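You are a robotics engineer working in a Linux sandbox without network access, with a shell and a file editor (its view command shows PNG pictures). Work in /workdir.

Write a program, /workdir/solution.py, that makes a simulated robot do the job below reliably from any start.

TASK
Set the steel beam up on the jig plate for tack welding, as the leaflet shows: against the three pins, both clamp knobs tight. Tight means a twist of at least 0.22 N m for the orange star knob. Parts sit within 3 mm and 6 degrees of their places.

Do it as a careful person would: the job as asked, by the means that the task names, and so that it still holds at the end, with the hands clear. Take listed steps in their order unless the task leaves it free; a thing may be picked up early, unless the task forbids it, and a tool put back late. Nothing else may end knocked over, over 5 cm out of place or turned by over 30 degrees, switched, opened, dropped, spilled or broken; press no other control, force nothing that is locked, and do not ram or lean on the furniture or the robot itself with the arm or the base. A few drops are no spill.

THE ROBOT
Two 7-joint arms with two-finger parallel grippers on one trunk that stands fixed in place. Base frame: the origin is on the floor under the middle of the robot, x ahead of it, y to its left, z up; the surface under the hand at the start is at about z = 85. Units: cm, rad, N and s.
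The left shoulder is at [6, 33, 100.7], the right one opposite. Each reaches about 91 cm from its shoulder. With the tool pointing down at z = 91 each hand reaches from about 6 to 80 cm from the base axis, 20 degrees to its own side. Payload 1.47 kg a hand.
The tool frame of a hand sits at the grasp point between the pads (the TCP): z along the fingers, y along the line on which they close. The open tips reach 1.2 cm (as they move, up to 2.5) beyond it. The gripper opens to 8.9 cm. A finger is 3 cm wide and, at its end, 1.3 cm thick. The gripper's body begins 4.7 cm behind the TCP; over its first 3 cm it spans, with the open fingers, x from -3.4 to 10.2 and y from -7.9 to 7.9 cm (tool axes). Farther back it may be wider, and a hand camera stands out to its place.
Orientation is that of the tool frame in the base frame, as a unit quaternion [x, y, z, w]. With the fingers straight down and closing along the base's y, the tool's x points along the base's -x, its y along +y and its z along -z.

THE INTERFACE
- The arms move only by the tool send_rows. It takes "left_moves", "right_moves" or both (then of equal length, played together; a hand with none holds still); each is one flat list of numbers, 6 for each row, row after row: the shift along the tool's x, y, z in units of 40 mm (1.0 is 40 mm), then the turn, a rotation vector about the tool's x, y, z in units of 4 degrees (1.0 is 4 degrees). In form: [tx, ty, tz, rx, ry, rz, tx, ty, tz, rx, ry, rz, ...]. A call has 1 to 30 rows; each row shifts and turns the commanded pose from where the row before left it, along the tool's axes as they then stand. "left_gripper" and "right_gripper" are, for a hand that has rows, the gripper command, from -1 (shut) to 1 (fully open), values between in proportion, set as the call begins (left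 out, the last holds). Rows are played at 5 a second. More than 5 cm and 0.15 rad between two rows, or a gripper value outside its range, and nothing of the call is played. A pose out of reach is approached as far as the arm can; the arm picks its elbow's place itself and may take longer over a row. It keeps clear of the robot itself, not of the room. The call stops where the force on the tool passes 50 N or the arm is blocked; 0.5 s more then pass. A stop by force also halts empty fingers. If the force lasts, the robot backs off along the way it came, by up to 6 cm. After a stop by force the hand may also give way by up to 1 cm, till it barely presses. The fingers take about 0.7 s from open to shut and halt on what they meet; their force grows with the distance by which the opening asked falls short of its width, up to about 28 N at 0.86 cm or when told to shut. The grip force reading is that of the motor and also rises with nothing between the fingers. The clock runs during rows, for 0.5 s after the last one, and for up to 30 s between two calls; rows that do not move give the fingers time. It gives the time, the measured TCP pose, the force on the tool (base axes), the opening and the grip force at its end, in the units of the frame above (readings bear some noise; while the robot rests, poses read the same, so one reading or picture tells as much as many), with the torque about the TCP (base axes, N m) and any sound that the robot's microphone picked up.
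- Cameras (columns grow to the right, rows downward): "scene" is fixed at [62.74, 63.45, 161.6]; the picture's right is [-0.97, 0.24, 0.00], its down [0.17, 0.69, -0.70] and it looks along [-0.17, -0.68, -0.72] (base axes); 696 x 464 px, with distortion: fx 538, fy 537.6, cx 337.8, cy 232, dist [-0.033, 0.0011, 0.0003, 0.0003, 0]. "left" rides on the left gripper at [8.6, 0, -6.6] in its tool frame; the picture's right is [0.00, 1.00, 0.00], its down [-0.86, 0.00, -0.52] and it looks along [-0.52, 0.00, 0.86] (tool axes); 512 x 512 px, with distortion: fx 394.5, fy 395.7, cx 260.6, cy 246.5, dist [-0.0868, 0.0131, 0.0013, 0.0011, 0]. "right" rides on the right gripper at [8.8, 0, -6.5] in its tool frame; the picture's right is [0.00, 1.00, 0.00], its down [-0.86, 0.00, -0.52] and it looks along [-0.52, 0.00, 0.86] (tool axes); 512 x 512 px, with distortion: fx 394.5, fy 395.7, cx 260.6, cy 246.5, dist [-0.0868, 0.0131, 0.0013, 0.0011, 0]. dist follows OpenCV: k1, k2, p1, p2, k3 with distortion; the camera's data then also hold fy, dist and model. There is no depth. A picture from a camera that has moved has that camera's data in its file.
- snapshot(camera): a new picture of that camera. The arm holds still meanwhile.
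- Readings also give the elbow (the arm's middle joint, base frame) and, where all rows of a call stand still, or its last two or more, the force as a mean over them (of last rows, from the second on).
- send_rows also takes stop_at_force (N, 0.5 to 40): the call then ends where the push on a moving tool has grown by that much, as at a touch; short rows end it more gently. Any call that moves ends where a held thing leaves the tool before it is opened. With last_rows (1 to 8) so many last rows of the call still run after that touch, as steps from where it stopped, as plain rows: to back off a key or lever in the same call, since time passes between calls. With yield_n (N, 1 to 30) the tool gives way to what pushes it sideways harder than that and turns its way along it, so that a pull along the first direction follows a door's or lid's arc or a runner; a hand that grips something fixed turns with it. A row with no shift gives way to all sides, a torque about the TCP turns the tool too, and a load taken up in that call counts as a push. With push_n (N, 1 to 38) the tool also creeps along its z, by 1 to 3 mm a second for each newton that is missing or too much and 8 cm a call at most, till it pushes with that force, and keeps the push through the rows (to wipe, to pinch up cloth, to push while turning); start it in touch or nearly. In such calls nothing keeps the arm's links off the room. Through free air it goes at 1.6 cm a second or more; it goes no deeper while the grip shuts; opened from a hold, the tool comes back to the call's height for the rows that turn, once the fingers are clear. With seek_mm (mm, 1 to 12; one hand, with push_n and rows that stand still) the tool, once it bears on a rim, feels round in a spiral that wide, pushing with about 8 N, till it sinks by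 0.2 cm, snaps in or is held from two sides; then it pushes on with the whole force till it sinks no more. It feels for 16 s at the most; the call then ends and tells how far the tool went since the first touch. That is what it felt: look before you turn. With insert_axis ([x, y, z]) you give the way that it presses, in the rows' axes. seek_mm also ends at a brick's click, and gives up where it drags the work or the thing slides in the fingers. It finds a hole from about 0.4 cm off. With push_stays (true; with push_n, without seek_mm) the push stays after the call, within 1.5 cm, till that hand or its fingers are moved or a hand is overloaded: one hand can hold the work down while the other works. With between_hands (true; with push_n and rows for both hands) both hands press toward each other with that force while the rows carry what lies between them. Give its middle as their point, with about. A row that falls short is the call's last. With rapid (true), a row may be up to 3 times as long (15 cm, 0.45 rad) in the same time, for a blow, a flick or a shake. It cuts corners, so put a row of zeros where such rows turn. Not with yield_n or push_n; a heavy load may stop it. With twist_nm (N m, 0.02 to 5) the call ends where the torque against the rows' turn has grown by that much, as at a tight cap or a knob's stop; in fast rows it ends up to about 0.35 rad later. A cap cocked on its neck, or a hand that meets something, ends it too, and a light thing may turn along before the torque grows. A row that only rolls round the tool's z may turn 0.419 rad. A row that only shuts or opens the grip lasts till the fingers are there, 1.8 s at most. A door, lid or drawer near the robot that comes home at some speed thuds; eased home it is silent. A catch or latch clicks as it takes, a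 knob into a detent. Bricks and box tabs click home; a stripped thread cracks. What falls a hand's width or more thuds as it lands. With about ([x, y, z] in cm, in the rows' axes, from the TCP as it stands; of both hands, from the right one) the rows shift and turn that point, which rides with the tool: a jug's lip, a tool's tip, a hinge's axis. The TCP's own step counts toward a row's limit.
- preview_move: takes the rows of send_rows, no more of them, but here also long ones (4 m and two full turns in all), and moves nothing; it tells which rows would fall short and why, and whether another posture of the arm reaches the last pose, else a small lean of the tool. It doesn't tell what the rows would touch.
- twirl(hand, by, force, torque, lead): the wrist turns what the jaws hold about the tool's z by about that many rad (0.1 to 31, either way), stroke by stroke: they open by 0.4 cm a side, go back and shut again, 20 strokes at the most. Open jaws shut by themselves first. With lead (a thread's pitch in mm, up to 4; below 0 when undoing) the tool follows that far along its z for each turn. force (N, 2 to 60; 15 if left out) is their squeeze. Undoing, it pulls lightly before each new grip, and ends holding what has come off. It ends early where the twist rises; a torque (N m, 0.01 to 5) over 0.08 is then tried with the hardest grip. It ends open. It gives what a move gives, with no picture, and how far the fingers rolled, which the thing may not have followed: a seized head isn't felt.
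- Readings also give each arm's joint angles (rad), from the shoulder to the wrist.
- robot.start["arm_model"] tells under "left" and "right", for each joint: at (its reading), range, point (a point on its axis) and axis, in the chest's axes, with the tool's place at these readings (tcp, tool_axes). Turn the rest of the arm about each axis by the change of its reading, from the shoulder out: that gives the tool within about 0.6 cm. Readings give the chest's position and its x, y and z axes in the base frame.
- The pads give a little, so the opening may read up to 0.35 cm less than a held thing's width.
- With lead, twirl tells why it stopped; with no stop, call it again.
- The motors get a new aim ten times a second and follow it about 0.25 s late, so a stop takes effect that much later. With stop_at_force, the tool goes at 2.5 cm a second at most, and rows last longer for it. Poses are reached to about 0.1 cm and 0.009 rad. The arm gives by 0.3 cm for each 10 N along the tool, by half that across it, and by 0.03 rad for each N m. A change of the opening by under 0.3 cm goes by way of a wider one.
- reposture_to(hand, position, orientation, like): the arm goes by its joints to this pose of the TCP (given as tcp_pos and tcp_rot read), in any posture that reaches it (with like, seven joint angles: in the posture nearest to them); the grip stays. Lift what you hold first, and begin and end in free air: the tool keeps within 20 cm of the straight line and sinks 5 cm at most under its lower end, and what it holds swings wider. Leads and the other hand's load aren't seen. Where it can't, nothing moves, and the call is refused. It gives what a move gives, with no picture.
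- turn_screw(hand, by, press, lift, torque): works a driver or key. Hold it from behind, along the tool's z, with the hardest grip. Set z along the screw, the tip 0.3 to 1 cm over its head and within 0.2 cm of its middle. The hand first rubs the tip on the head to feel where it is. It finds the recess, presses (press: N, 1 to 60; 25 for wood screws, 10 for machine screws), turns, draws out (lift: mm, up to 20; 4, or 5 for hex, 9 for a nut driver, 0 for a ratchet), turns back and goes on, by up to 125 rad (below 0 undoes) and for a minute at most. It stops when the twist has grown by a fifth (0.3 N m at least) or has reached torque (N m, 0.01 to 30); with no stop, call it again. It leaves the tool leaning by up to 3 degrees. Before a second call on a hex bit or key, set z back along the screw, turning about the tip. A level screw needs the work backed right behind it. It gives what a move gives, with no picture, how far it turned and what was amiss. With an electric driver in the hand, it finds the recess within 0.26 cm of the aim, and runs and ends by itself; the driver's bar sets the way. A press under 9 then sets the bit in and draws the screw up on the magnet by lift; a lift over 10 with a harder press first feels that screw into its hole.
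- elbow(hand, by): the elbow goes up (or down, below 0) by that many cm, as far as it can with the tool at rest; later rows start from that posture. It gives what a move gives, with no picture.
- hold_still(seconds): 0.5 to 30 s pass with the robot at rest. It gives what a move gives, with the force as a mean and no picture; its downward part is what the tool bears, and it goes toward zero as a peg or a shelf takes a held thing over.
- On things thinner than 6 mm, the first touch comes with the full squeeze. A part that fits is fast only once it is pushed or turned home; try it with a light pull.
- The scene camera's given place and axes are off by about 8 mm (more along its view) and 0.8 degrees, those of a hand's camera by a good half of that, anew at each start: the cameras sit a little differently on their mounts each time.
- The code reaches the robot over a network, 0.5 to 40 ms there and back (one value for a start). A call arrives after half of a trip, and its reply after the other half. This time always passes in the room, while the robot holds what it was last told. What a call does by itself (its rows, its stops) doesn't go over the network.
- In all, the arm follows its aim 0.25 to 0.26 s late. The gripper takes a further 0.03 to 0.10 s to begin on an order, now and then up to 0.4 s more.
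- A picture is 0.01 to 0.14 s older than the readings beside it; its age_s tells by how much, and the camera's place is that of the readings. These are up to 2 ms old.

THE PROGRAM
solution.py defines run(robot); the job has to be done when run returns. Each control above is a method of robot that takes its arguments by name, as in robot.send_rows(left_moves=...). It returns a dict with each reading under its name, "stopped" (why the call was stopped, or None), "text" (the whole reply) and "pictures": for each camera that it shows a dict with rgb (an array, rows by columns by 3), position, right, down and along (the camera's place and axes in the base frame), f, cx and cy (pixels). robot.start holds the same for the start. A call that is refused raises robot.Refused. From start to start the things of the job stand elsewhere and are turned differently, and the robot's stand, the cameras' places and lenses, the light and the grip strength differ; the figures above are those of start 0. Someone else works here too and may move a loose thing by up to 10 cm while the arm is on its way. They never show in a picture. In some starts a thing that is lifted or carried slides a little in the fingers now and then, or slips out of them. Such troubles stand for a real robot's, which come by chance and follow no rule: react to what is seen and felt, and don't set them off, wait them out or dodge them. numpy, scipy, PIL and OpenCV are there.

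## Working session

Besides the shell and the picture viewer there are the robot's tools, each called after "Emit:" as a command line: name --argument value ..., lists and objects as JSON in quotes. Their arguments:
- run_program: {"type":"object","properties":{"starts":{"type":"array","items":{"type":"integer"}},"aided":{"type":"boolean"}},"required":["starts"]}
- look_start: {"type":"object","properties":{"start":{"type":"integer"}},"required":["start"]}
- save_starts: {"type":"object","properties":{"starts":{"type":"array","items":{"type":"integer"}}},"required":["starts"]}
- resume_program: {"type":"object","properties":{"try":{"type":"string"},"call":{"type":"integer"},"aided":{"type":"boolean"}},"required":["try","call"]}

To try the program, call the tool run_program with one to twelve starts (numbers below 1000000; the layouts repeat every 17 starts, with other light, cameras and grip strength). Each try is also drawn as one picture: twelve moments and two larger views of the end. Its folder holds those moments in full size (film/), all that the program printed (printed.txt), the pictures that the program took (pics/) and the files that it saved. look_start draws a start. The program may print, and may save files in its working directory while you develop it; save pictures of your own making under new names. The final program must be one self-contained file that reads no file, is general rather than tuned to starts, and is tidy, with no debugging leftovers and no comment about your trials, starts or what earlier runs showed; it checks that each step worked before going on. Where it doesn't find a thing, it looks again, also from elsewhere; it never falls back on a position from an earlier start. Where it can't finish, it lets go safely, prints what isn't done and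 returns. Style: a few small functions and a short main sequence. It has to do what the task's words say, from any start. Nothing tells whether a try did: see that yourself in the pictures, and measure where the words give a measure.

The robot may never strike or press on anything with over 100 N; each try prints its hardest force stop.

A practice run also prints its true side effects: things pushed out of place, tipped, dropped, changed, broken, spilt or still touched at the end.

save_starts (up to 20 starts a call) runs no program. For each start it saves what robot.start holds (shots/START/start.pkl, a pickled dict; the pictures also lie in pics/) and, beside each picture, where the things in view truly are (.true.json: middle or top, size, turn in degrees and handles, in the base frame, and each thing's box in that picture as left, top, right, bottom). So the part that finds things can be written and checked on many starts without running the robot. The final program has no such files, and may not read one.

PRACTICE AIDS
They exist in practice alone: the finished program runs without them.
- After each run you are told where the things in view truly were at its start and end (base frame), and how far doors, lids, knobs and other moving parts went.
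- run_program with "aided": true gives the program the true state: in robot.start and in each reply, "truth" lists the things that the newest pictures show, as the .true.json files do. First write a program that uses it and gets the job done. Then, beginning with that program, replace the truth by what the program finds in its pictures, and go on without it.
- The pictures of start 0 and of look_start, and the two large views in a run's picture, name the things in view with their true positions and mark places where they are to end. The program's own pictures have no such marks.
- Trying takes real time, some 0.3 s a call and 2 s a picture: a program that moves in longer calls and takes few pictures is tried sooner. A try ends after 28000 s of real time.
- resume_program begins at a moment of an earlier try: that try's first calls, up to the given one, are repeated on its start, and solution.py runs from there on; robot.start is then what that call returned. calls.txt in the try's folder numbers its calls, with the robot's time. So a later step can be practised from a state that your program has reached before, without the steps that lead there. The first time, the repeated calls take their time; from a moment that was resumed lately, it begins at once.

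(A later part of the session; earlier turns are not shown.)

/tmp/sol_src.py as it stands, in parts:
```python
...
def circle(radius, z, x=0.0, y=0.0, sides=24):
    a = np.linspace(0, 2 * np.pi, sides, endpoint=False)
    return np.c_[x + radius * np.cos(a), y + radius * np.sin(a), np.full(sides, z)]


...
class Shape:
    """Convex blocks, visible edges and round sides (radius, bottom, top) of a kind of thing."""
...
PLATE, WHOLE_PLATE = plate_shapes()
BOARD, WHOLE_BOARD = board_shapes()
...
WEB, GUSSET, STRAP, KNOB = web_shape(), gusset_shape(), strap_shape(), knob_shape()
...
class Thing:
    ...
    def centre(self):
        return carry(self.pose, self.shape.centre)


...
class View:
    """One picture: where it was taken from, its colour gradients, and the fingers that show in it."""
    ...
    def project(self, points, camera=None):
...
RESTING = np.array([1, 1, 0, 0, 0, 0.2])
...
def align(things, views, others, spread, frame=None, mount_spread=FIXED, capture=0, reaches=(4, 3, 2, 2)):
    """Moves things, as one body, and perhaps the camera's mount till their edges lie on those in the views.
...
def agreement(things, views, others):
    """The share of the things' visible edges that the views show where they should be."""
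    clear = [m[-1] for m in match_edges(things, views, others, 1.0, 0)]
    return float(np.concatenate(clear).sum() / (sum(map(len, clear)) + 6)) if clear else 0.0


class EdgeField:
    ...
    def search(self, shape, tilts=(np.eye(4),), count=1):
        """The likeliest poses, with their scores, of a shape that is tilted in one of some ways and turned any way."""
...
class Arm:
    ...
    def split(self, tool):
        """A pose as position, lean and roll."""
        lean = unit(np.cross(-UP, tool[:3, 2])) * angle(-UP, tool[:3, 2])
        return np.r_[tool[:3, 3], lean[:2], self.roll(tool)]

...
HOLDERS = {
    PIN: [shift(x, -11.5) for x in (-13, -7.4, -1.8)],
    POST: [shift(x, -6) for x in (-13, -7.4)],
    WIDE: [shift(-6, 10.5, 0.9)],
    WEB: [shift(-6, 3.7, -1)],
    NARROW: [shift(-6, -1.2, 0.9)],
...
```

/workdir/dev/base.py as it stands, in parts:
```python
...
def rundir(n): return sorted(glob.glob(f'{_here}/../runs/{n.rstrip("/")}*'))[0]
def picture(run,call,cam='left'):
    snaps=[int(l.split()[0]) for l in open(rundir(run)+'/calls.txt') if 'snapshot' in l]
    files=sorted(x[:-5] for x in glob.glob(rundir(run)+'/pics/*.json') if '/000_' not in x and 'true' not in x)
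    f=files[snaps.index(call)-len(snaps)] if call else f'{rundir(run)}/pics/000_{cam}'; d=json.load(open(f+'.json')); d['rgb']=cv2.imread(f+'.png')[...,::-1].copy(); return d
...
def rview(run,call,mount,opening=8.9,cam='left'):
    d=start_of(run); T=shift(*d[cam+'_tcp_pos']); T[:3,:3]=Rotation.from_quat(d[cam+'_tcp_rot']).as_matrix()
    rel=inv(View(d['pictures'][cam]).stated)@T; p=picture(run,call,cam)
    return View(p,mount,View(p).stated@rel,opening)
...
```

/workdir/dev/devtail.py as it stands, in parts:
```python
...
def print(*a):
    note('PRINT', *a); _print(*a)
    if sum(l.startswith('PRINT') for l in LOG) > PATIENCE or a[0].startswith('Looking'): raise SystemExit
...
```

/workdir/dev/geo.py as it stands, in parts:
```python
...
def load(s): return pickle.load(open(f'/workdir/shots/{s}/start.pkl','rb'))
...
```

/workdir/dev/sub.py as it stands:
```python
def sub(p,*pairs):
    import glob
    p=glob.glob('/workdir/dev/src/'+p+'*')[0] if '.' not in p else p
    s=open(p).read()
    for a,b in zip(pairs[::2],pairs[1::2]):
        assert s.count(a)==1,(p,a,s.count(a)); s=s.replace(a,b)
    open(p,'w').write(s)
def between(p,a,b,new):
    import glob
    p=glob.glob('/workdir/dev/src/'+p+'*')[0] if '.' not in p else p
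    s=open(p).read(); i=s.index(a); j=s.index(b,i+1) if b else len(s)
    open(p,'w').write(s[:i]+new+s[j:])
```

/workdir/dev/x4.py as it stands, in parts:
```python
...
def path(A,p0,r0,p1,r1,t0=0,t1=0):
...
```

View /workdir/pics/a.png

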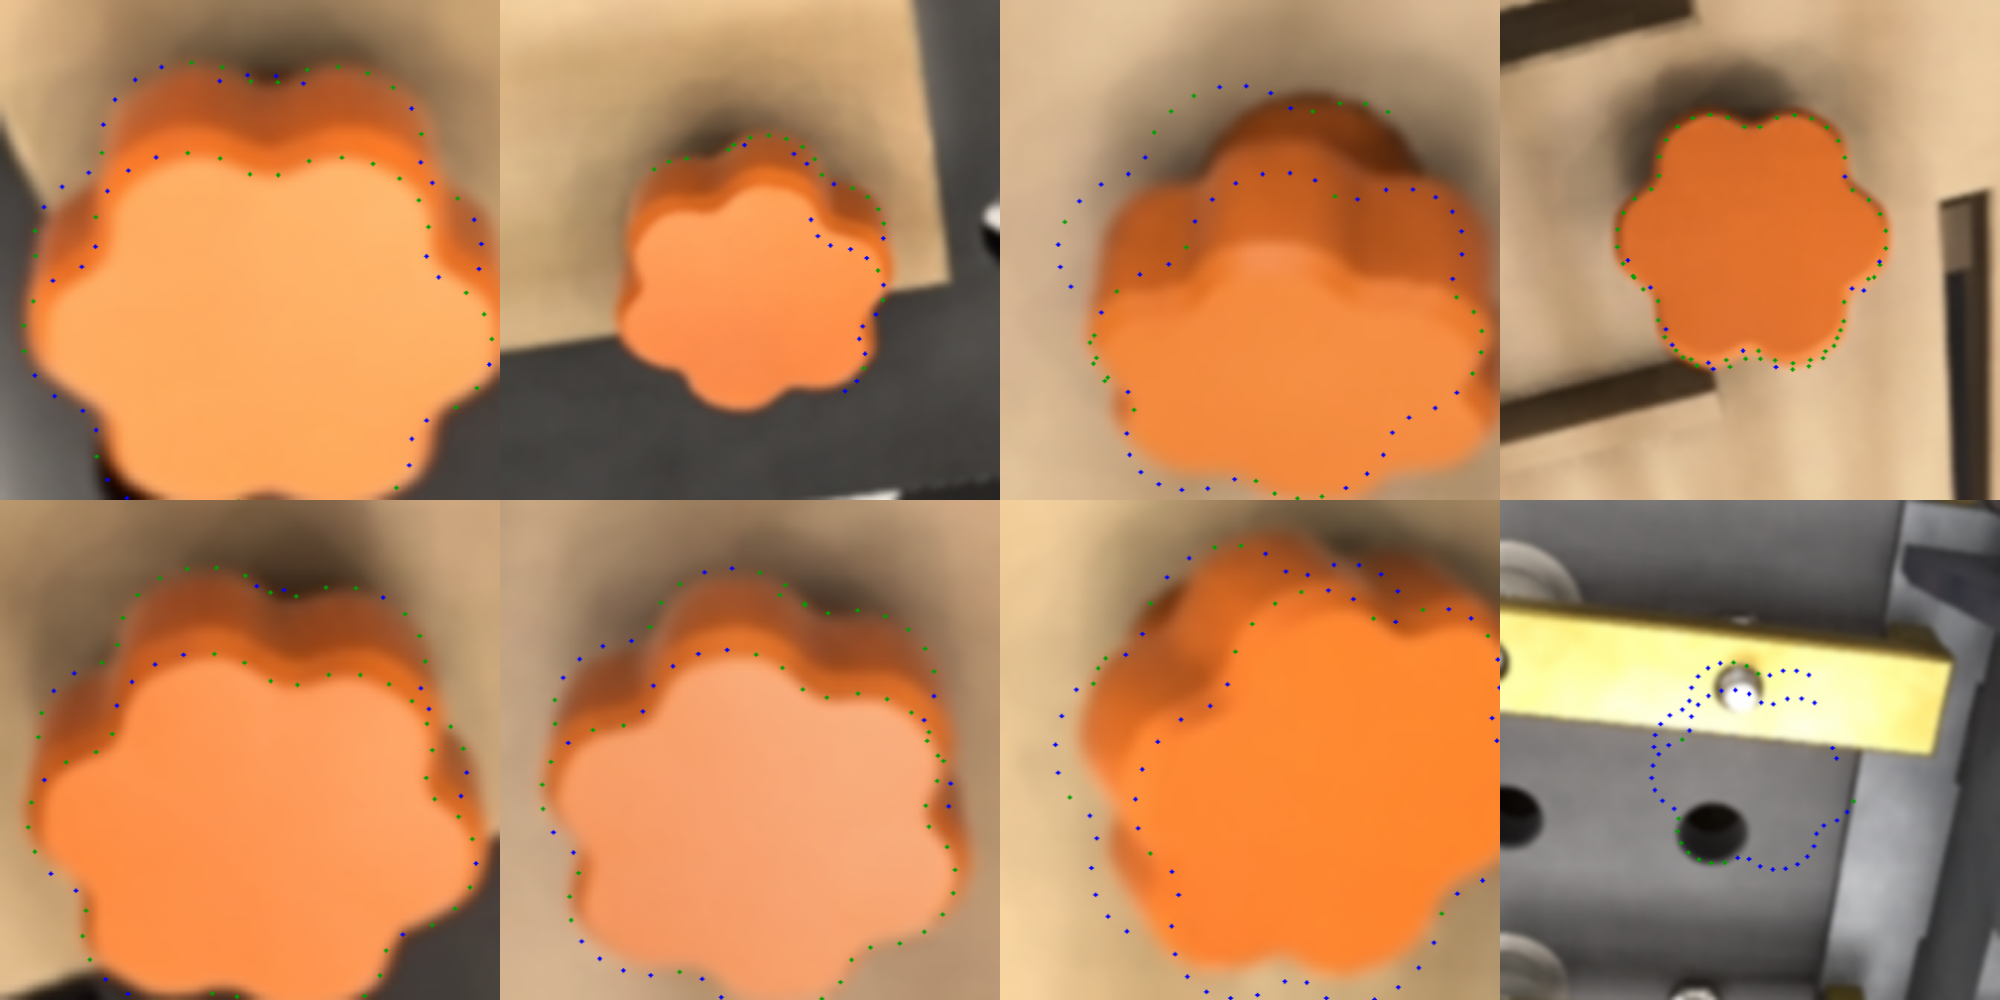

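```bash
cd /workdir/runs; for r in 021* 022*; do echo $r $(ls $r/pics/*.png | wc -l) $(grep -c snapshot $r/calls.txt) $(ls $r/pics/*.png | tail -1); done; ls 022_start61/pics | head -8; ls 022_start61/pics/*.png | sed -n '100,104p;198,204p'
```

```text
021_start34 207 204 021_start34/pics/690_left.png
021_start35 94 91 021_start35/pics/412_left.png
021_start39 74 71 021_start39/pics/679_left.png
021_start45 71 68 021_start45/pics/235_left.png
022_start51 75 72 022_start51/pics/326_left.png
022_start52 64 61 022_start52/pics/322_left.png
022_start53 75 72 022_start53/pics/476_left.png
022_start54 58 55 022_start54/pics/309_left.png
022_start57 93 90 022_start57/pics/411_left.png
022_start58 63 60 022_start58/pics/320_left.png
022_start61 376 373 022_start61/pics/998_left.png
022_start62 12 9 022_start62/pics/024_left.png
022_start63 360 357 022_start63/pics/956_left.png
022_start64 68 65 022_start64/pics/326_left.png
022_start65 144 141 022_start65/pics/583_left.png
022_start66 68 65 022_start66/pics/341_left.png
000_left.json
000_left.png
000_right.json
000_right.png
000_scene.json
000_scene.png
004_left.json
004_left.png
022_start61/pics/284_left.png
022_start61/pics/286_left.png
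022_start61/pics/288_left.png
022_start61/pics/290_left.png
022_start61/pics/292_left.png
022_start61/pics/621_left.png
022_start61/pics/623_left.png
022_start61/pics/625_left.png
022_start61/pics/628_left.png
022_start61/pics/631_left.png
022_start61/pics/636_left.png
022_start61/pics/638_left.png
```

```bash
cd /workdir/dev; python - <<'EOF'
from sub import *
sub('/workdir/dev/base.py',"""files=sorted(x[:-5] for x in glob.glob(rundir(run)+'/pics/*.json') if '/000_' not in x and 'true' not in x)""","""files=sorted((x[:-5] for x in glob.glob(rundir(run)+'/pics/*.json') if '/000_' not in x and 'true' not in x),key=lambda x:int(os.path.basename(x).split('_')[0]))""")
EOF
export OMP_NUM_THREADS=1; python t34.py; (python t35.py 0; python t35.py 1) > /tmp/t35.log 2>&1 &
cat > t39.py <<'EOF'
from base import *
import re
SH={s.name:s for s in (PLATE,BOARD,*HOLDERS)}
out=[]
for run in sorted(glob.glob('../runs/02[12]*')):
    run=os.path.basename(run); w=None; snaps=[]
    for l in open(rundir(run)+'/log.txt'):
        if l.startswith('      #'):
            c=int(l.split()[0][1:]); m=re.search(r' w([0-9.]+) ',l)
            if m: w=float(m.group(1))
            if 'snapshot' in l: snaps.append(c)
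        kind=l.split()[0] if l.strip() else ''
        if kind in('examine','take','confirm') and 'star knob' in l and os.path.exists(rundir(run)+f'/o{c:03d}.pkl'):
            d=pickle.load(open(rundir(run)+f'/o{c:03d}.pkl','rb')); th=[Thing(SH[n],p) for n,p,_ in d['things']]
            v=rview(run,c,d['mount'],w); ks=[t for t in th if t.shape is KNOB]
            k=min(ks,key=lambda t:norm(v.project(t.centre[None])[0]-256))
            vs=[rview(run,x,d['mount'],w) for x in snaps[-(3 if run[2]=='2' else 2):]] if kind=='examine' else [v]
            s=agreement([k],vs,th)
            if s>(.47 if kind=='examine' else .28): out.append((run,c,kind,k.pose,vs,[(t.shape.name,t.pose) for t in th if t is not k and norm(t.centre-k.centre)<14])); print(run,c,kind,round(s,2),end='; ')
for o in out:
    for v in o[4]: v.colour=v.colour.astype(np.uint8); v.slopes=[x.astype(np.float16) for x in v.slopes]; v.edges=v.edges.astype(np.float16)
pickle.dump([(a,b,c,d,[v.__dict__ for v in vs],f) for a,b,c,d,vs,f in out],open('/tmp/knobs.pkl','wb')); print(len(out))
EOF
python t39.py | tail -c 1500
```

```text
200 Counter({'locating pin': 48, 'gusset': 30, 'heel post': 27, 'clamp strap': 26, 'star knob': 25, 'web': 17, 'wide flange': 15, 'narrow flange': 12})
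 245 take 0.54; 022_start51 258 confirm 0.4; 022_start51 262 confirm 0.75; 022_start52 25 examine 0.72; 022_start52 223 take 0.57; 022_start52 238 confirm 0.82; 022_start52 240 take 0.6; 022_start52 257 confirm 0.83; 022_start53 25 examine 0.69; 022_start53 289 take 0.5; 022_start53 386 confirm 0.72; 022_start53 388 take 0.62; 022_start53 404 confirm 0.73; 022_start54 212 take 0.49; 022_start54 226 confirm 0.75; 022_start54 228 take 0.5; 022_start54 245 confirm 0.62; 022_start57 25 examine 0.6; 022_start57 31 examine 0.62; 022_start57 247 take 0.58; 022_start57 283 examine 0.61; 022_start57 285 take 0.51; 022_start57 299 confirm 0.65; 022_start57 301 take 0.55; 022_start57 330 examine 0.67; 022_start57 332 take 0.6; 022_start57 345 confirm 0.43; 022_start58 225 take 0.61; 022_start58 240 confirm 0.6; 022_start58 242 take 0.62; 022_start58 259 confirm 0.75; 022_start61 117 examine 0.49; 022_start61 437 take 0.58; 022_start61 453 confirm 0.6; 022_start61 455 take 0.3; 022_start61 480 examine 0.53; 022_start61 482 take 0.58; 022_start63 25 examine 0.61; 022_start64 219 take 0.54; 022_start64 234 confirm 0.79; 022_start64 236 take 0.57; 022_start64 253 confirm 0.74; 022_start65 25 examine 0.65; 022_start65 31 examine 0.67; 022_start65 393 examine 0.59; 022_start65 395 take 0.74; 022_start65 492 confirm 0.75; 022_start65 494 take 0.52; 022_start65 508 confirm 0.65; 022_start66 235 take 0.66; 022_start66 252 confirm 0.76; 022_start66 254 take 0.67; 022_start66 269 confirm 0.52; 71
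```

```bash
cd /workdir/dev; cat > t40.py <<'EOF'
from base import *
SH={s.name:s for s in (PLATE,BOARD,*HOLDERS)}
K=[]
for run,c,kind,pose,vs,oth in pickle.load(open('/tmp/knobs.pkl','rb')):
    views=[]
    for d in vs:
        v=View.__new__(View); v.__dict__=d; v.slopes=[x.astype(np.float32) for x in v.slopes]; v.edges=v.edges.astype(np.float32); views.append(v)
    K.append((run,c,kind,pose,views,[Thing(SH[n],p) for n,p in oth]))
def model(rims):
    a = np.radians(np.arange(0, 360, 7.5)); loops=[circle(0.88,0)]
    for (mean,c1,c2,z) in rims:
        r=mean+c1*np.cos(6*a)+c2*np.cos(12*a); loops.append(np.c_[r*np.cos(a),r*np.sin(a),np.full(len(a),z)])
    return Shape('k',KNOB.blocks,loops,[(0.88,0,1.25)],folds=6)
def run(shape,refit=True,sel=K):
    s=collections.defaultdict(list)
    for i,(r,c,kind,pose,views,oth) in enumerate(sel):
        k=Thing(shape,pose)
        if refit: align([k],views,oth,RESTING*.3,reaches=(3,2,2))
        s[kind].append(agreement([k],views,oth))
    return s
def summ(s): return {k:np.percentile(v,[0,10,50,90]) for k,v in s.items()}
if __name__=='__main__':
    a=np.radians(np.arange(0,360,7.5)); off=(a+np.pi/6)%(np.pi/3)-np.pi/6; x=[]
    for lobe,z in((.67,2.58),(.7,1.25)):
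        r=1.03*np.cos(off)+np.sqrt(lobe**2-(1.03*np.sin(off))**2); x.append([r.mean(),2*(r*np.cos(6*a)).mean(),2*(r*np.cos(12*a)).mean(),z])
    x=np.array(x); print(x); t=time.time(); print(summ(run(KNOB)),time.time()-t)
    f=lambda x:np.mean([np.mean(v) for v in run(model(x),sel=K[::2]).values()])
    best=f(x)
    for step in (.04,.02,.01):
        for i in np.ndindex(x.shape):
            for s in (1,-1):
                ok=False
                while True:
                    y=x.copy(); y[i]+=s*step*(2 if i[1]==3 else 1 if i[1]==0 else .5); v=f(y)
                    if v<=best+1e-3: break
                    x,best,ok=y,v,True
                if ok: break
        print(step,best,x.round(3).tolist(),flush=True)
    print(summ(run(model(x))))
EOF
OMP_NUM_THREADS=1 timeout 570 python t40.py
```

```text
[[ 1.57  0.16 -0.05  2.58]
 [ 1.61  0.15 -0.05  1.25]]
{'examine': array([0.48, 0.59, 0.63, 0.71]), 'take': array([0.35, 0.51, 0.57, 0.66]), 'confirm': array([0.38, 0.52, 0.71, 0.79])} 2.3826687335968018
0.04 0.7583139470852478 [[1.533, 0.16, -0.05, 2.58], [1.567, 0.154, -0.047, 1.25]]
0.02 0.7621998020039289 [[1.533, 0.16, -0.05, 2.58], [1.567, 0.154, -0.047, 1.29]]
0.01 0.7621998020039289 [[1.533, 0.16, -0.05, 2.58], [1.567, 0.154, -0.047, 1.29]]
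{'examine': array([0.59, 0.65, 0.83, 0.86]), 'take': array([0.36, 0.66, 0.81, 0.87]), 'confirm': array([0.43, 0.49, 0.77, 0.84])}
```

```bash
cd /workdir/dev; ls; wc -l src/*; cat build.py
```

```text
base.py
build.py
cal0.py
cal15.npy
cal15b.npy
devtail.py
drops.pkl
drops.py
e1.py
e2.py
e3.py
e4.py
force.py
geo.py
lg
loads.pkl
m1.py
m2.py
m3.py
ov.py
sheet.py
src
src_v1
src_v2
src_v3
src_v4
sub.py
t1.py
t10.py
t11.py
t12.py
t13.py
t14.py
t15.py
t16.py
t17.py
t18.py
t19.py
t2.py
t20.py
t21.py
t22.py
t23.py
t24.py
t25.py
t26.py
t27.py
t28.py
t29.py
t3.py
t30.py
t31.py
t32.py
t33.py
t34.py
t35.py
t36.py
t37.py
t38.py
t39.py
t4.py
t40.py
t5.py
t6.py
t7.py
t8.py
t9.py
w15.pkl
x1.py
x2.py
x3.py
x4.py
x5.py
xlib.py
  111 src/a_geometry.py
  227 src/b_shapes.py
  251 src/c_vision.py
  162 src/d_arm.py
  391 src/e_bench.py
  262 src/f_grasps.py
  170 src/g_handling.py
   92 src/h_plate.py
  296 src/i_job.py
 1962 total
"""build.py final | build.py dev [stop=N] [resume=runs/NNN_startS:step]"""
import sys,glob,os,pickle,base64,re
os.chdir(os.path.dirname(os.path.abspath(__file__)))
src='\n\n\n'.join(open(f).read().strip('\n') for f in sorted(glob.glob('src/*.py')))+'\n'
opt=dict(a.split('=') for a in sys.argv[2:])
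if sys.argv[1]=='final':
    src=''.join(l for l in src.splitlines(True) if not l.rstrip().endswith('#dbg'))
else:
    src+=open('devtail.py').read()+'STOP = %s\nPATIENCE = %s\nCAP = %s\nSTATE = None\n'%(opt.get('stop',99),opt.get('patience',3),opt.get('cap',3000))
    if 'resume' in opt:
        run,step=opt['resume'].split(':'); run=glob.glob('../runs/'+run+'*')[0]; raw=open(f'{run}/state{int(step):02d}.pkl','rb').read()
        st=pickle.load(open('../shots/0/start.pkl','rb')); st={k:st[k] for k in ('chest position','arm_model')}
        src+='STATE = pickle.loads(base64.b64decode(%r))\nSTATE_START = %r\n'%(base64.b64encode(raw),st); print(run,'call',pickle.loads(raw)['calls'])
    if 'extra' in opt: src+=open(opt['extra']).read()
compile(src,'solution.py','exec'); open('../solution.py','w').write(src); print(len(src.splitlines()),'lines')
```

```bash
cd /workdir/dev; cat src/a_* src/b_*
```

```text
"""Sets a steel beam up on a jig plate and clamps it, in the order of the leaflet.

Every part is known by its shape. The hand camera is calibrated on the plate's rings, parts are
found by fitting their edges to pictures, and each part is carried, felt into its place and checked.
Lengths are in cm; a pose is a 4 x 4 matrix in the base frame.
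"""
import collections
import contextlib
import functools
import itertools
from dataclasses import dataclass

import cv2
import numpy as np
from numpy.linalg import inv, norm
from scipy.spatial import ConvexHull
from scipy.spatial.transform import Rotation


class Trouble(Exception):
    """A step did not work out."""


# ---------------------------------------------------------------- geometry

UP = np.array([0.0, 0.0, 1.0])


def shift(x=0.0, y=0.0, z=0.0):
    pose = np.eye(4)
    pose[:3, 3] = x, y, z
    return pose


def twist(step):
    """The pose given by a shift and a rotation vector."""
    pose = shift(*step[:3])
    pose[:3, :3] = cv2.Rodrigues(np.array(step[3:], float))[0]
    return pose


def turn(x=0.0, y=0.0, z=0.0):
    """A rotation vector in degrees, as a pose."""
    return twist([0, 0, 0, *np.radians([x, y, z])])


def about(point, motion):
    return shift(*point) @ motion @ shift(*-np.asarray(point))


def carry(pose, points):
    """Some points, moved by a pose (or by each of many)."""
    return np.asarray(points, float) @ pose[..., :3, :3].swapaxes(-1, -2) + (pose[:3, 3] if pose.ndim == 2 else pose[:, None, :3, 3])


def unit(v):
    return v / (norm(v, axis=-1, keepdims=True) + 1e-12)


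def rotvec(pose):
    return Rotation.from_matrix(pose[:3, :3]).as_rotvec()


def heading(pose):
    return np.degrees(np.arctan2(pose[1, 0], pose[0, 0]))


def angle(a, b):
    return np.degrees(np.arccos(np.clip(unit(a) @ unit(b), -1, 1)))


def grid(*axes):
    return np.array(list(itertools.product(*axes)), float)


def circle(radius, z, x=0.0, y=0.0, sides=24):
    a = np.linspace(0, 2 * np.pi, sides, endpoint=False)
    return np.c_[x + radius * np.cos(a), y + radius * np.sin(a), np.full(sides, z)]


def rectangle(xs, ys, z):
    return grid(xs, ys, [z])[[0, 1, 3, 2]]


def barrel(radius, z0, z1, x=0.0, y=0.0):
    return np.vstack([circle(radius, z, x, y, 10) for z in (z0, z1)])


def faces(corners):
    """The planes that bound the convex hull of some points, always twelve of them."""
    planes = np.unique(ConvexHull(corners).equations.round(5), axis=0)
    return np.resize(planes, (12, 4))


def depth_outside(points, solids):
    """How far each point is outside the nearest solid (below 0: inside)."""
    heights = np.c_[points, np.ones(len(points))] @ solids.reshape(-1, 4).T
    return heights.reshape(len(points), -1, 12).max(2).min(1)


def hidden(points, eye, solids):
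    """Which points a solid hides from the eye."""
    planes = solids.reshape(-1, 4)
    here = (points @ planes[:, :3].T + planes[:, 3] + 0.03).reshape(len(points), -1, 12)
    there = (planes[:, :3] @ eye + planes[:, 3] + 0.03).reshape(-1, 12)
    crossing = here / (here - there + 1e-9)
    enter = np.where(here >= there, crossing, 0).max(2).clip(0)
    leave = np.where(here < there, crossing, 1).min(2).clip(max=1)
    return (leave > enter).any(1)


# ---------------------------------------------------------------- the things, by their shapes

def edge_points(loops, spacing=0.3):
    """Points along closed outlines, and the direction of the outline at each."""
    points, tangents = [], []
    for loop in loops:
        sides = [loop] if len(loop) == 2 else zip(loop, np.roll(loop, -1, axis=0))
        for a, b in sides:
            count = max(1, round(norm(b - a) / spacing))
            points += [a + (b - a) * (i + 0.5) / count for i in range(count)]
            tangents += [unit(b - a)] * count
    return np.array(points), np.array(tangents)


def prism(outline, through):
    """The edges of an outline drawn out along a vector."""
    outline = np.array(outline, float)
    return [outline, outline + through] + [np.array([p, p + through]) for p in outline]


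class Shape:
    """Convex blocks, visible edges and round sides (radius, bottom, top) of a kind of thing."""

    def __init__(self, name, blocks, edges, rounds=(), folds=1, flips=False, spacing=0.3):
        self.name, self.blocks, self.rounds, self.folds = name, blocks, rounds, folds
        self.corners = np.vstack(blocks)
        self.solids = np.array([faces(b) for b in blocks])
        self.points, self.tangents = edge_points(edges, spacing)
        self.centre = (self.corners.min(0) + self.corners.max(0)) / 2
        self.cloud = np.vstack([self.corners, self.points])
        self.radius = norm(self.corners - self.centre, axis=1).max()
        self.symmetries = np.array([turn(z=yaw) @ about(self.centre, turn(x=flip))
                                    for flip in (0, 180)[:1 + flips] for yaw in range(0, 360, 360 // (folds or 24))])

    def outline(self, eye):
        """Edge points and their directions, with the round sides as they look from the eye."""
        points, tangents = [self.points], [self.tangents]
        for radius, z0, z1 in self.rounds:
            spread = np.arccos(min(1.0, radius / (norm(eye[:2]) + 1e-9)))
            for a in np.arctan2(eye[1], eye[0]) + np.array([-spread, spread]):
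                side = grid([radius * np.cos(a)], [radius * np.sin(a)], np.arange(z0 + 0.15, z1, 0.25))
                points.append(side)
                tangents.append(np.tile(UP, (len(side), 1)))
        return np.vstack(points), np.vstack(tangents)


PIN_HOLES = [(-5, 7.5), (5, 7.5), (-10, 2.5)]
POST_HOLES = [(-5, -7.5), (5, -7.5)]
STUDS = [(-5, -2.5), (5, -2.5)]
STUD_TOP = 3.7
PLATE_THICKNESS, BOARD_THICKNESS = 1.9, 2.0
HALF_BEAM = 8.68
NOTCH = 7.35


def box_edges(xs, ys, zs):
    return prism(rectangle(xs, ys, zs[0]), (zs[1] - zs[0]) * UP)


def plate_shapes():
    """The plate with the edges by which it is found, and the same with all its edges."""
    body = (-12.5, 12.5), (-10, 10), (0, -PLATE_THICKNESS)
    studs = [barrel(r, 0, top, *at) for at in STUDS for r, top in ((0.42, STUD_TOP), (0.75, 0.5))]
    rings = [circle(r, 0, *at) for at in PIN_HOLES + POST_HOLES for r in (0.91, 1.65)]
    holes = [circle(0.8, 0, *at) for at in grid(range(-10, 11, 5), (-7.5, -2.5, 2.5, 7.5))]
    return (Shape("jig plate", [grid(*body)] + studs, rings + box_edges(*body)[:1], spacing=1.0),
            Shape("jig plate", [grid(*body)] + studs, box_edges(*body) + holes))


def board_shapes():
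    """The board with the edges by which it is found, and the same with all its edges."""
    boxes = [((-16, 16), (-14.5, 14.5), (0, -BOARD_THICKNESS))]
    boxes += [((x - 0.4, x + 0.4), ys, (0, 0.9)) for x in (-12.6, 0.55) for ys in ((8.1, 12.9), (-2.2, -0.2))]
    boxes += [((x - 0.9, x + 0.9), (-4.5, -3.6), (0, 1.4)) for x in (7.5, 12.5)]
    blocks, edges = [grid(*box) for box in boxes], [edge for box in boxes for edge in box_edges(*box)]
    slots = [rectangle((-15, 3), (3.3, 4.1), 0)] + [rectangle((x - 0.4, x + 0.4), (7.1, 12.9), 0) for x in (7.5, 12.5)]
    return Shape("parts board", blocks, edges[:1], folds=2, spacing=0.6), Shape("parts board", blocks, edges + slots)


def turned_shape(name, *steps):
    """Round steps on a shank with a tapered end."""
    rounds = [(0.77, -1.2, 0), *steps]
    rims = [circle(r, z) for r, z0, z1 in rounds for z in (z0, z1)] + [circle(0.6, -1.4)]
    return Shape(name, [barrel(*r) for r in ((0.77, -1.4, 0), *steps)], rims, rounds, folds=0)


def flange_shape(name, half_width, slot_at):
    xs, ys = (-HALF_BEAM, HALF_BEAM), (-half_width, half_width)
    slots = [rectangle((x - 1.28, x + 1.28), (-0.39, 0.39), z) for x in (-slot_at, slot_at) for z in (0, 0.6)]
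    return Shape(name, [grid(xs, ys, (0, 0.6))], box_edges(xs, ys, (0, 0.6)) + slots, folds=2, flips=True)


def web_shape():
    half = [(2.3, 0), (2.3, -0.5), (4.7, -0.5), (4.7, 0), (HALF_BEAM, 0), (HALF_BEAM, 4.5), (7.75, 4.5),
            (7.7, 2.3), (7.0, 2.3), (6.95, 4.5), (3.4, 4.5), (3.4, 4.95), (1.0, 4.95), (1.0, 4.5)]
    outline = [(x, -0.3, z) for x, z in half + [(-x, z) for x, z in half[::-1]]]
    blocks = [((-HALF_BEAM, HALF_BEAM), (0, 2.3)), ((-6.95, 6.95), (2.3, 4.5))]
    for s in (-1, 1):
        blocks += [((7.7 * s, HALF_BEAM * s), (2.3, 4.5)), ((s, 3.4 * s), (4.5, 4.95)), ((2.3 * s, 4.7 * s), (-0.5, 0))]
    return Shape("web", [grid(xs, (-0.3, 0.3), zs) for xs, zs in blocks], prism(outline, [0, 0.6, 0]), folds=2)


def gusset_shape():
    half = [(0.35, 2.3), (0.35, 0), (2.7, 0), (2.7, 0.3), (1.3, 4.4)]
    outline = np.array([(-0.3, y, z) for y, z in half + [(-y, z) for y, z in half[::-1]]])
    return Shape("gusset", [np.vstack([outline, outline + [0.6, 0, 0]])], prism(outline, [0.6, 0, 0]),
                 folds=2, spacing=0.2)


def strap_shape():
    outline = [(-1.08, y, z) for y, z in [(-6.2, 0), (3.35, 0), (3.35, -1.4), (4.25, -1.4), (4.25, 1), (-6.2, 1)]]
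    holes = [circle(0.48, z, 0, y, 16) for y in (0, -5) for z in (0, 1)]
    blocks = [grid((-1.08, 1.08), (-6.2, 4.25), (0, 1)), grid((-1.08, 1.08), (3.35, 4.25), (-1.4, 0))]
    return Shape("clamp strap", blocks, prism(outline, [2.16, 0, 0]) + holes)


def knob_shape():
    a = np.radians(np.arange(0, 360, 7.5))
    off = (a + np.pi / 6) % (np.pi / 3) - np.pi / 6
    rims = [circle(0.88, 0)]
    for lobe, z in ((0.67, 2.58), (0.7, 1.25)):
        radius = 1.03 * np.cos(off) + np.sqrt(lobe ** 2 - (1.03 * np.sin(off)) ** 2)
        rims.append(np.c_[radius * np.cos(a), radius * np.sin(a), np.full(len(a), z)])
    blocks = [barrel(0.88, 0, 1.25), np.vstack([circle(1.7, z, sides=6) for z in (1.25, 2.6)])]
    return Shape("star knob", blocks, rims, [(0.88, 0, 1.25)], folds=6)


def slab_shape(name, corners):
    return Shape(name, [corners], [corners], spacing=5.0)


PLATE, WHOLE_PLATE = plate_shapes()
BOARD, WHOLE_BOARD = board_shapes()
PIN = turned_shape("locating pin", (1.21, 0.02, 2.98))
POST = turned_shape("heel post", (1.13, 0.04, 2.0), (0.37, 2.0, 2.75))
WIDE, NARROW = flange_shape("wide flange", 2.8, 3.5), flange_shape("narrow flange", 1.39, 2.2)
WEB, GUSSET, STRAP, KNOB = web_shape(), gusset_shape(), strap_shape(), knob_shape()


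@dataclass(eq=False)
class Thing:
    shape: Shape
    pose: np.ndarray
    step: object = None  # the step by which it was set into the jig

    @property
    def solids(self):
        return self.shape.solids @ inv(self.pose)

    @property
    def corners(self):
        return carry(self.pose, self.shape.corners)

    @property
    def cloud(self):
        return carry(self.pose, self.shape.cloud)

    @property
    def centre(self):
        return carry(self.pose, self.shape.centre)


def tip_depth(opening):
    """How far the fingertips reach beyond the TCP."""
    return np.sqrt(5.9 ** 2 - (opening / 2 - 0.8) ** 2) - 3.41


def finger_blocks(opening):
    """Pads and linkages in the tool frame, each as its eight corners."""
    inner, tip = opening / 2, tip_depth(opening)
    blocks = []
    for side in (-1, 1):
        pad = grid((-1.55, 1.55), (inner, inner + 1.35), (tip - 4.3, tip))
        link = np.vstack([rectangle((-1.7, 1.7), (inner + 0.1, inner + 1.7), tip - 3.6),
                          rectangle((-1.7, 1.7), (min(inner + 0.6, 2.0), max(inner + 3.6, 5.6)), tip - 7.2)])
        blocks += [pad * [1, side, 1], link * [1, side, 1]]
    return blocks


@functools.cache
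def hand_shape(opening):
    """Fingers, palm, camera and wrist in the tool frame."""
    blocks = finger_blocks(opening) + [grid((-3.4, 3.4), (-7.9, 7.9), (-12, -4.7)),
                                       grid((3, 11.3), (-3.5, 3.5), (-11, -4.7)),
                                       grid((-5.6, 5.6), (-5.6, 5.6), (-30, -8))]
    lines = [np.array(pair) for block in blocks for pair in itertools.combinations(block, 2)]
    return Shape("hand", blocks, lines, spacing=1.2)


def gap(one, other):
    """About how far two things are apart (below 0: they overlap)."""
    return min(depth_outside(a.cloud, b.solids).min() for a, b in ((one, other), (other, one)))


def mismatch(shape, pose, other):
    """How far the farthest corner of a shape moves from one pose to another, whichever way round it is taken."""
    change = inv(pose) @ other @ shape.symmetries - np.eye(4)
    return norm(change[:, :3, :3] @ shape.corners.T + change[:, :3, 3:], axis=1).max(1).min()


class Relief:
    """How high some things stand, as a map of the room before the robot."""
    CELL, CORNER, SIZE = 0.2, np.array([0, -70]), np.array([600, 750])

    def __init__(self, things):
        self.maps = {0: np.zeros(self.SIZE[::-1], np.float32)}
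        for thing in things:
            for block, planes in zip(thing.shape.blocks, thing.solids):
                self.add(carry(thing.pose, block), planes[planes[:, 2] > 0.05])

    def cells(self, points):
        return np.rint((points[..., :2] - self.CORNER) / self.CELL).astype(np.int32)

    def add(self, corners, roofs):
        covered = cv2.fillConvexPoly(np.zeros(self.SIZE[::-1], np.uint8), cv2.convexHull(self.cells(corners)), 1)
        rows, columns = np.nonzero(covered)
        places = np.c_[columns, rows] * self.CELL + self.CORNER
        tops = (-(places @ roofs[:, :2].T + roofs[:, 3]) / roofs[:, 2]).min(1).clip(max=corners[:, 2].max())
        self.maps[0][rows, columns] = np.maximum(self.maps[0][rows, columns], tops)

    def depths(self, points, margin=0):
        """How far each point is below the highest thing within a margin round it."""
        if margin not in self.maps:
            disc = cv2.getStructuringElement(cv2.MORPH_ELLIPSE, (2 * round(margin / self.CELL) + 1,) * 2)
            self.maps[margin] = cv2.dilate(self.maps[0], disc)
        cells = self.cells(points).clip(0, self.SIZE - 1)
        return self.maps[margin][cells[..., 1], cells[..., 0]] - points[..., 2]
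```

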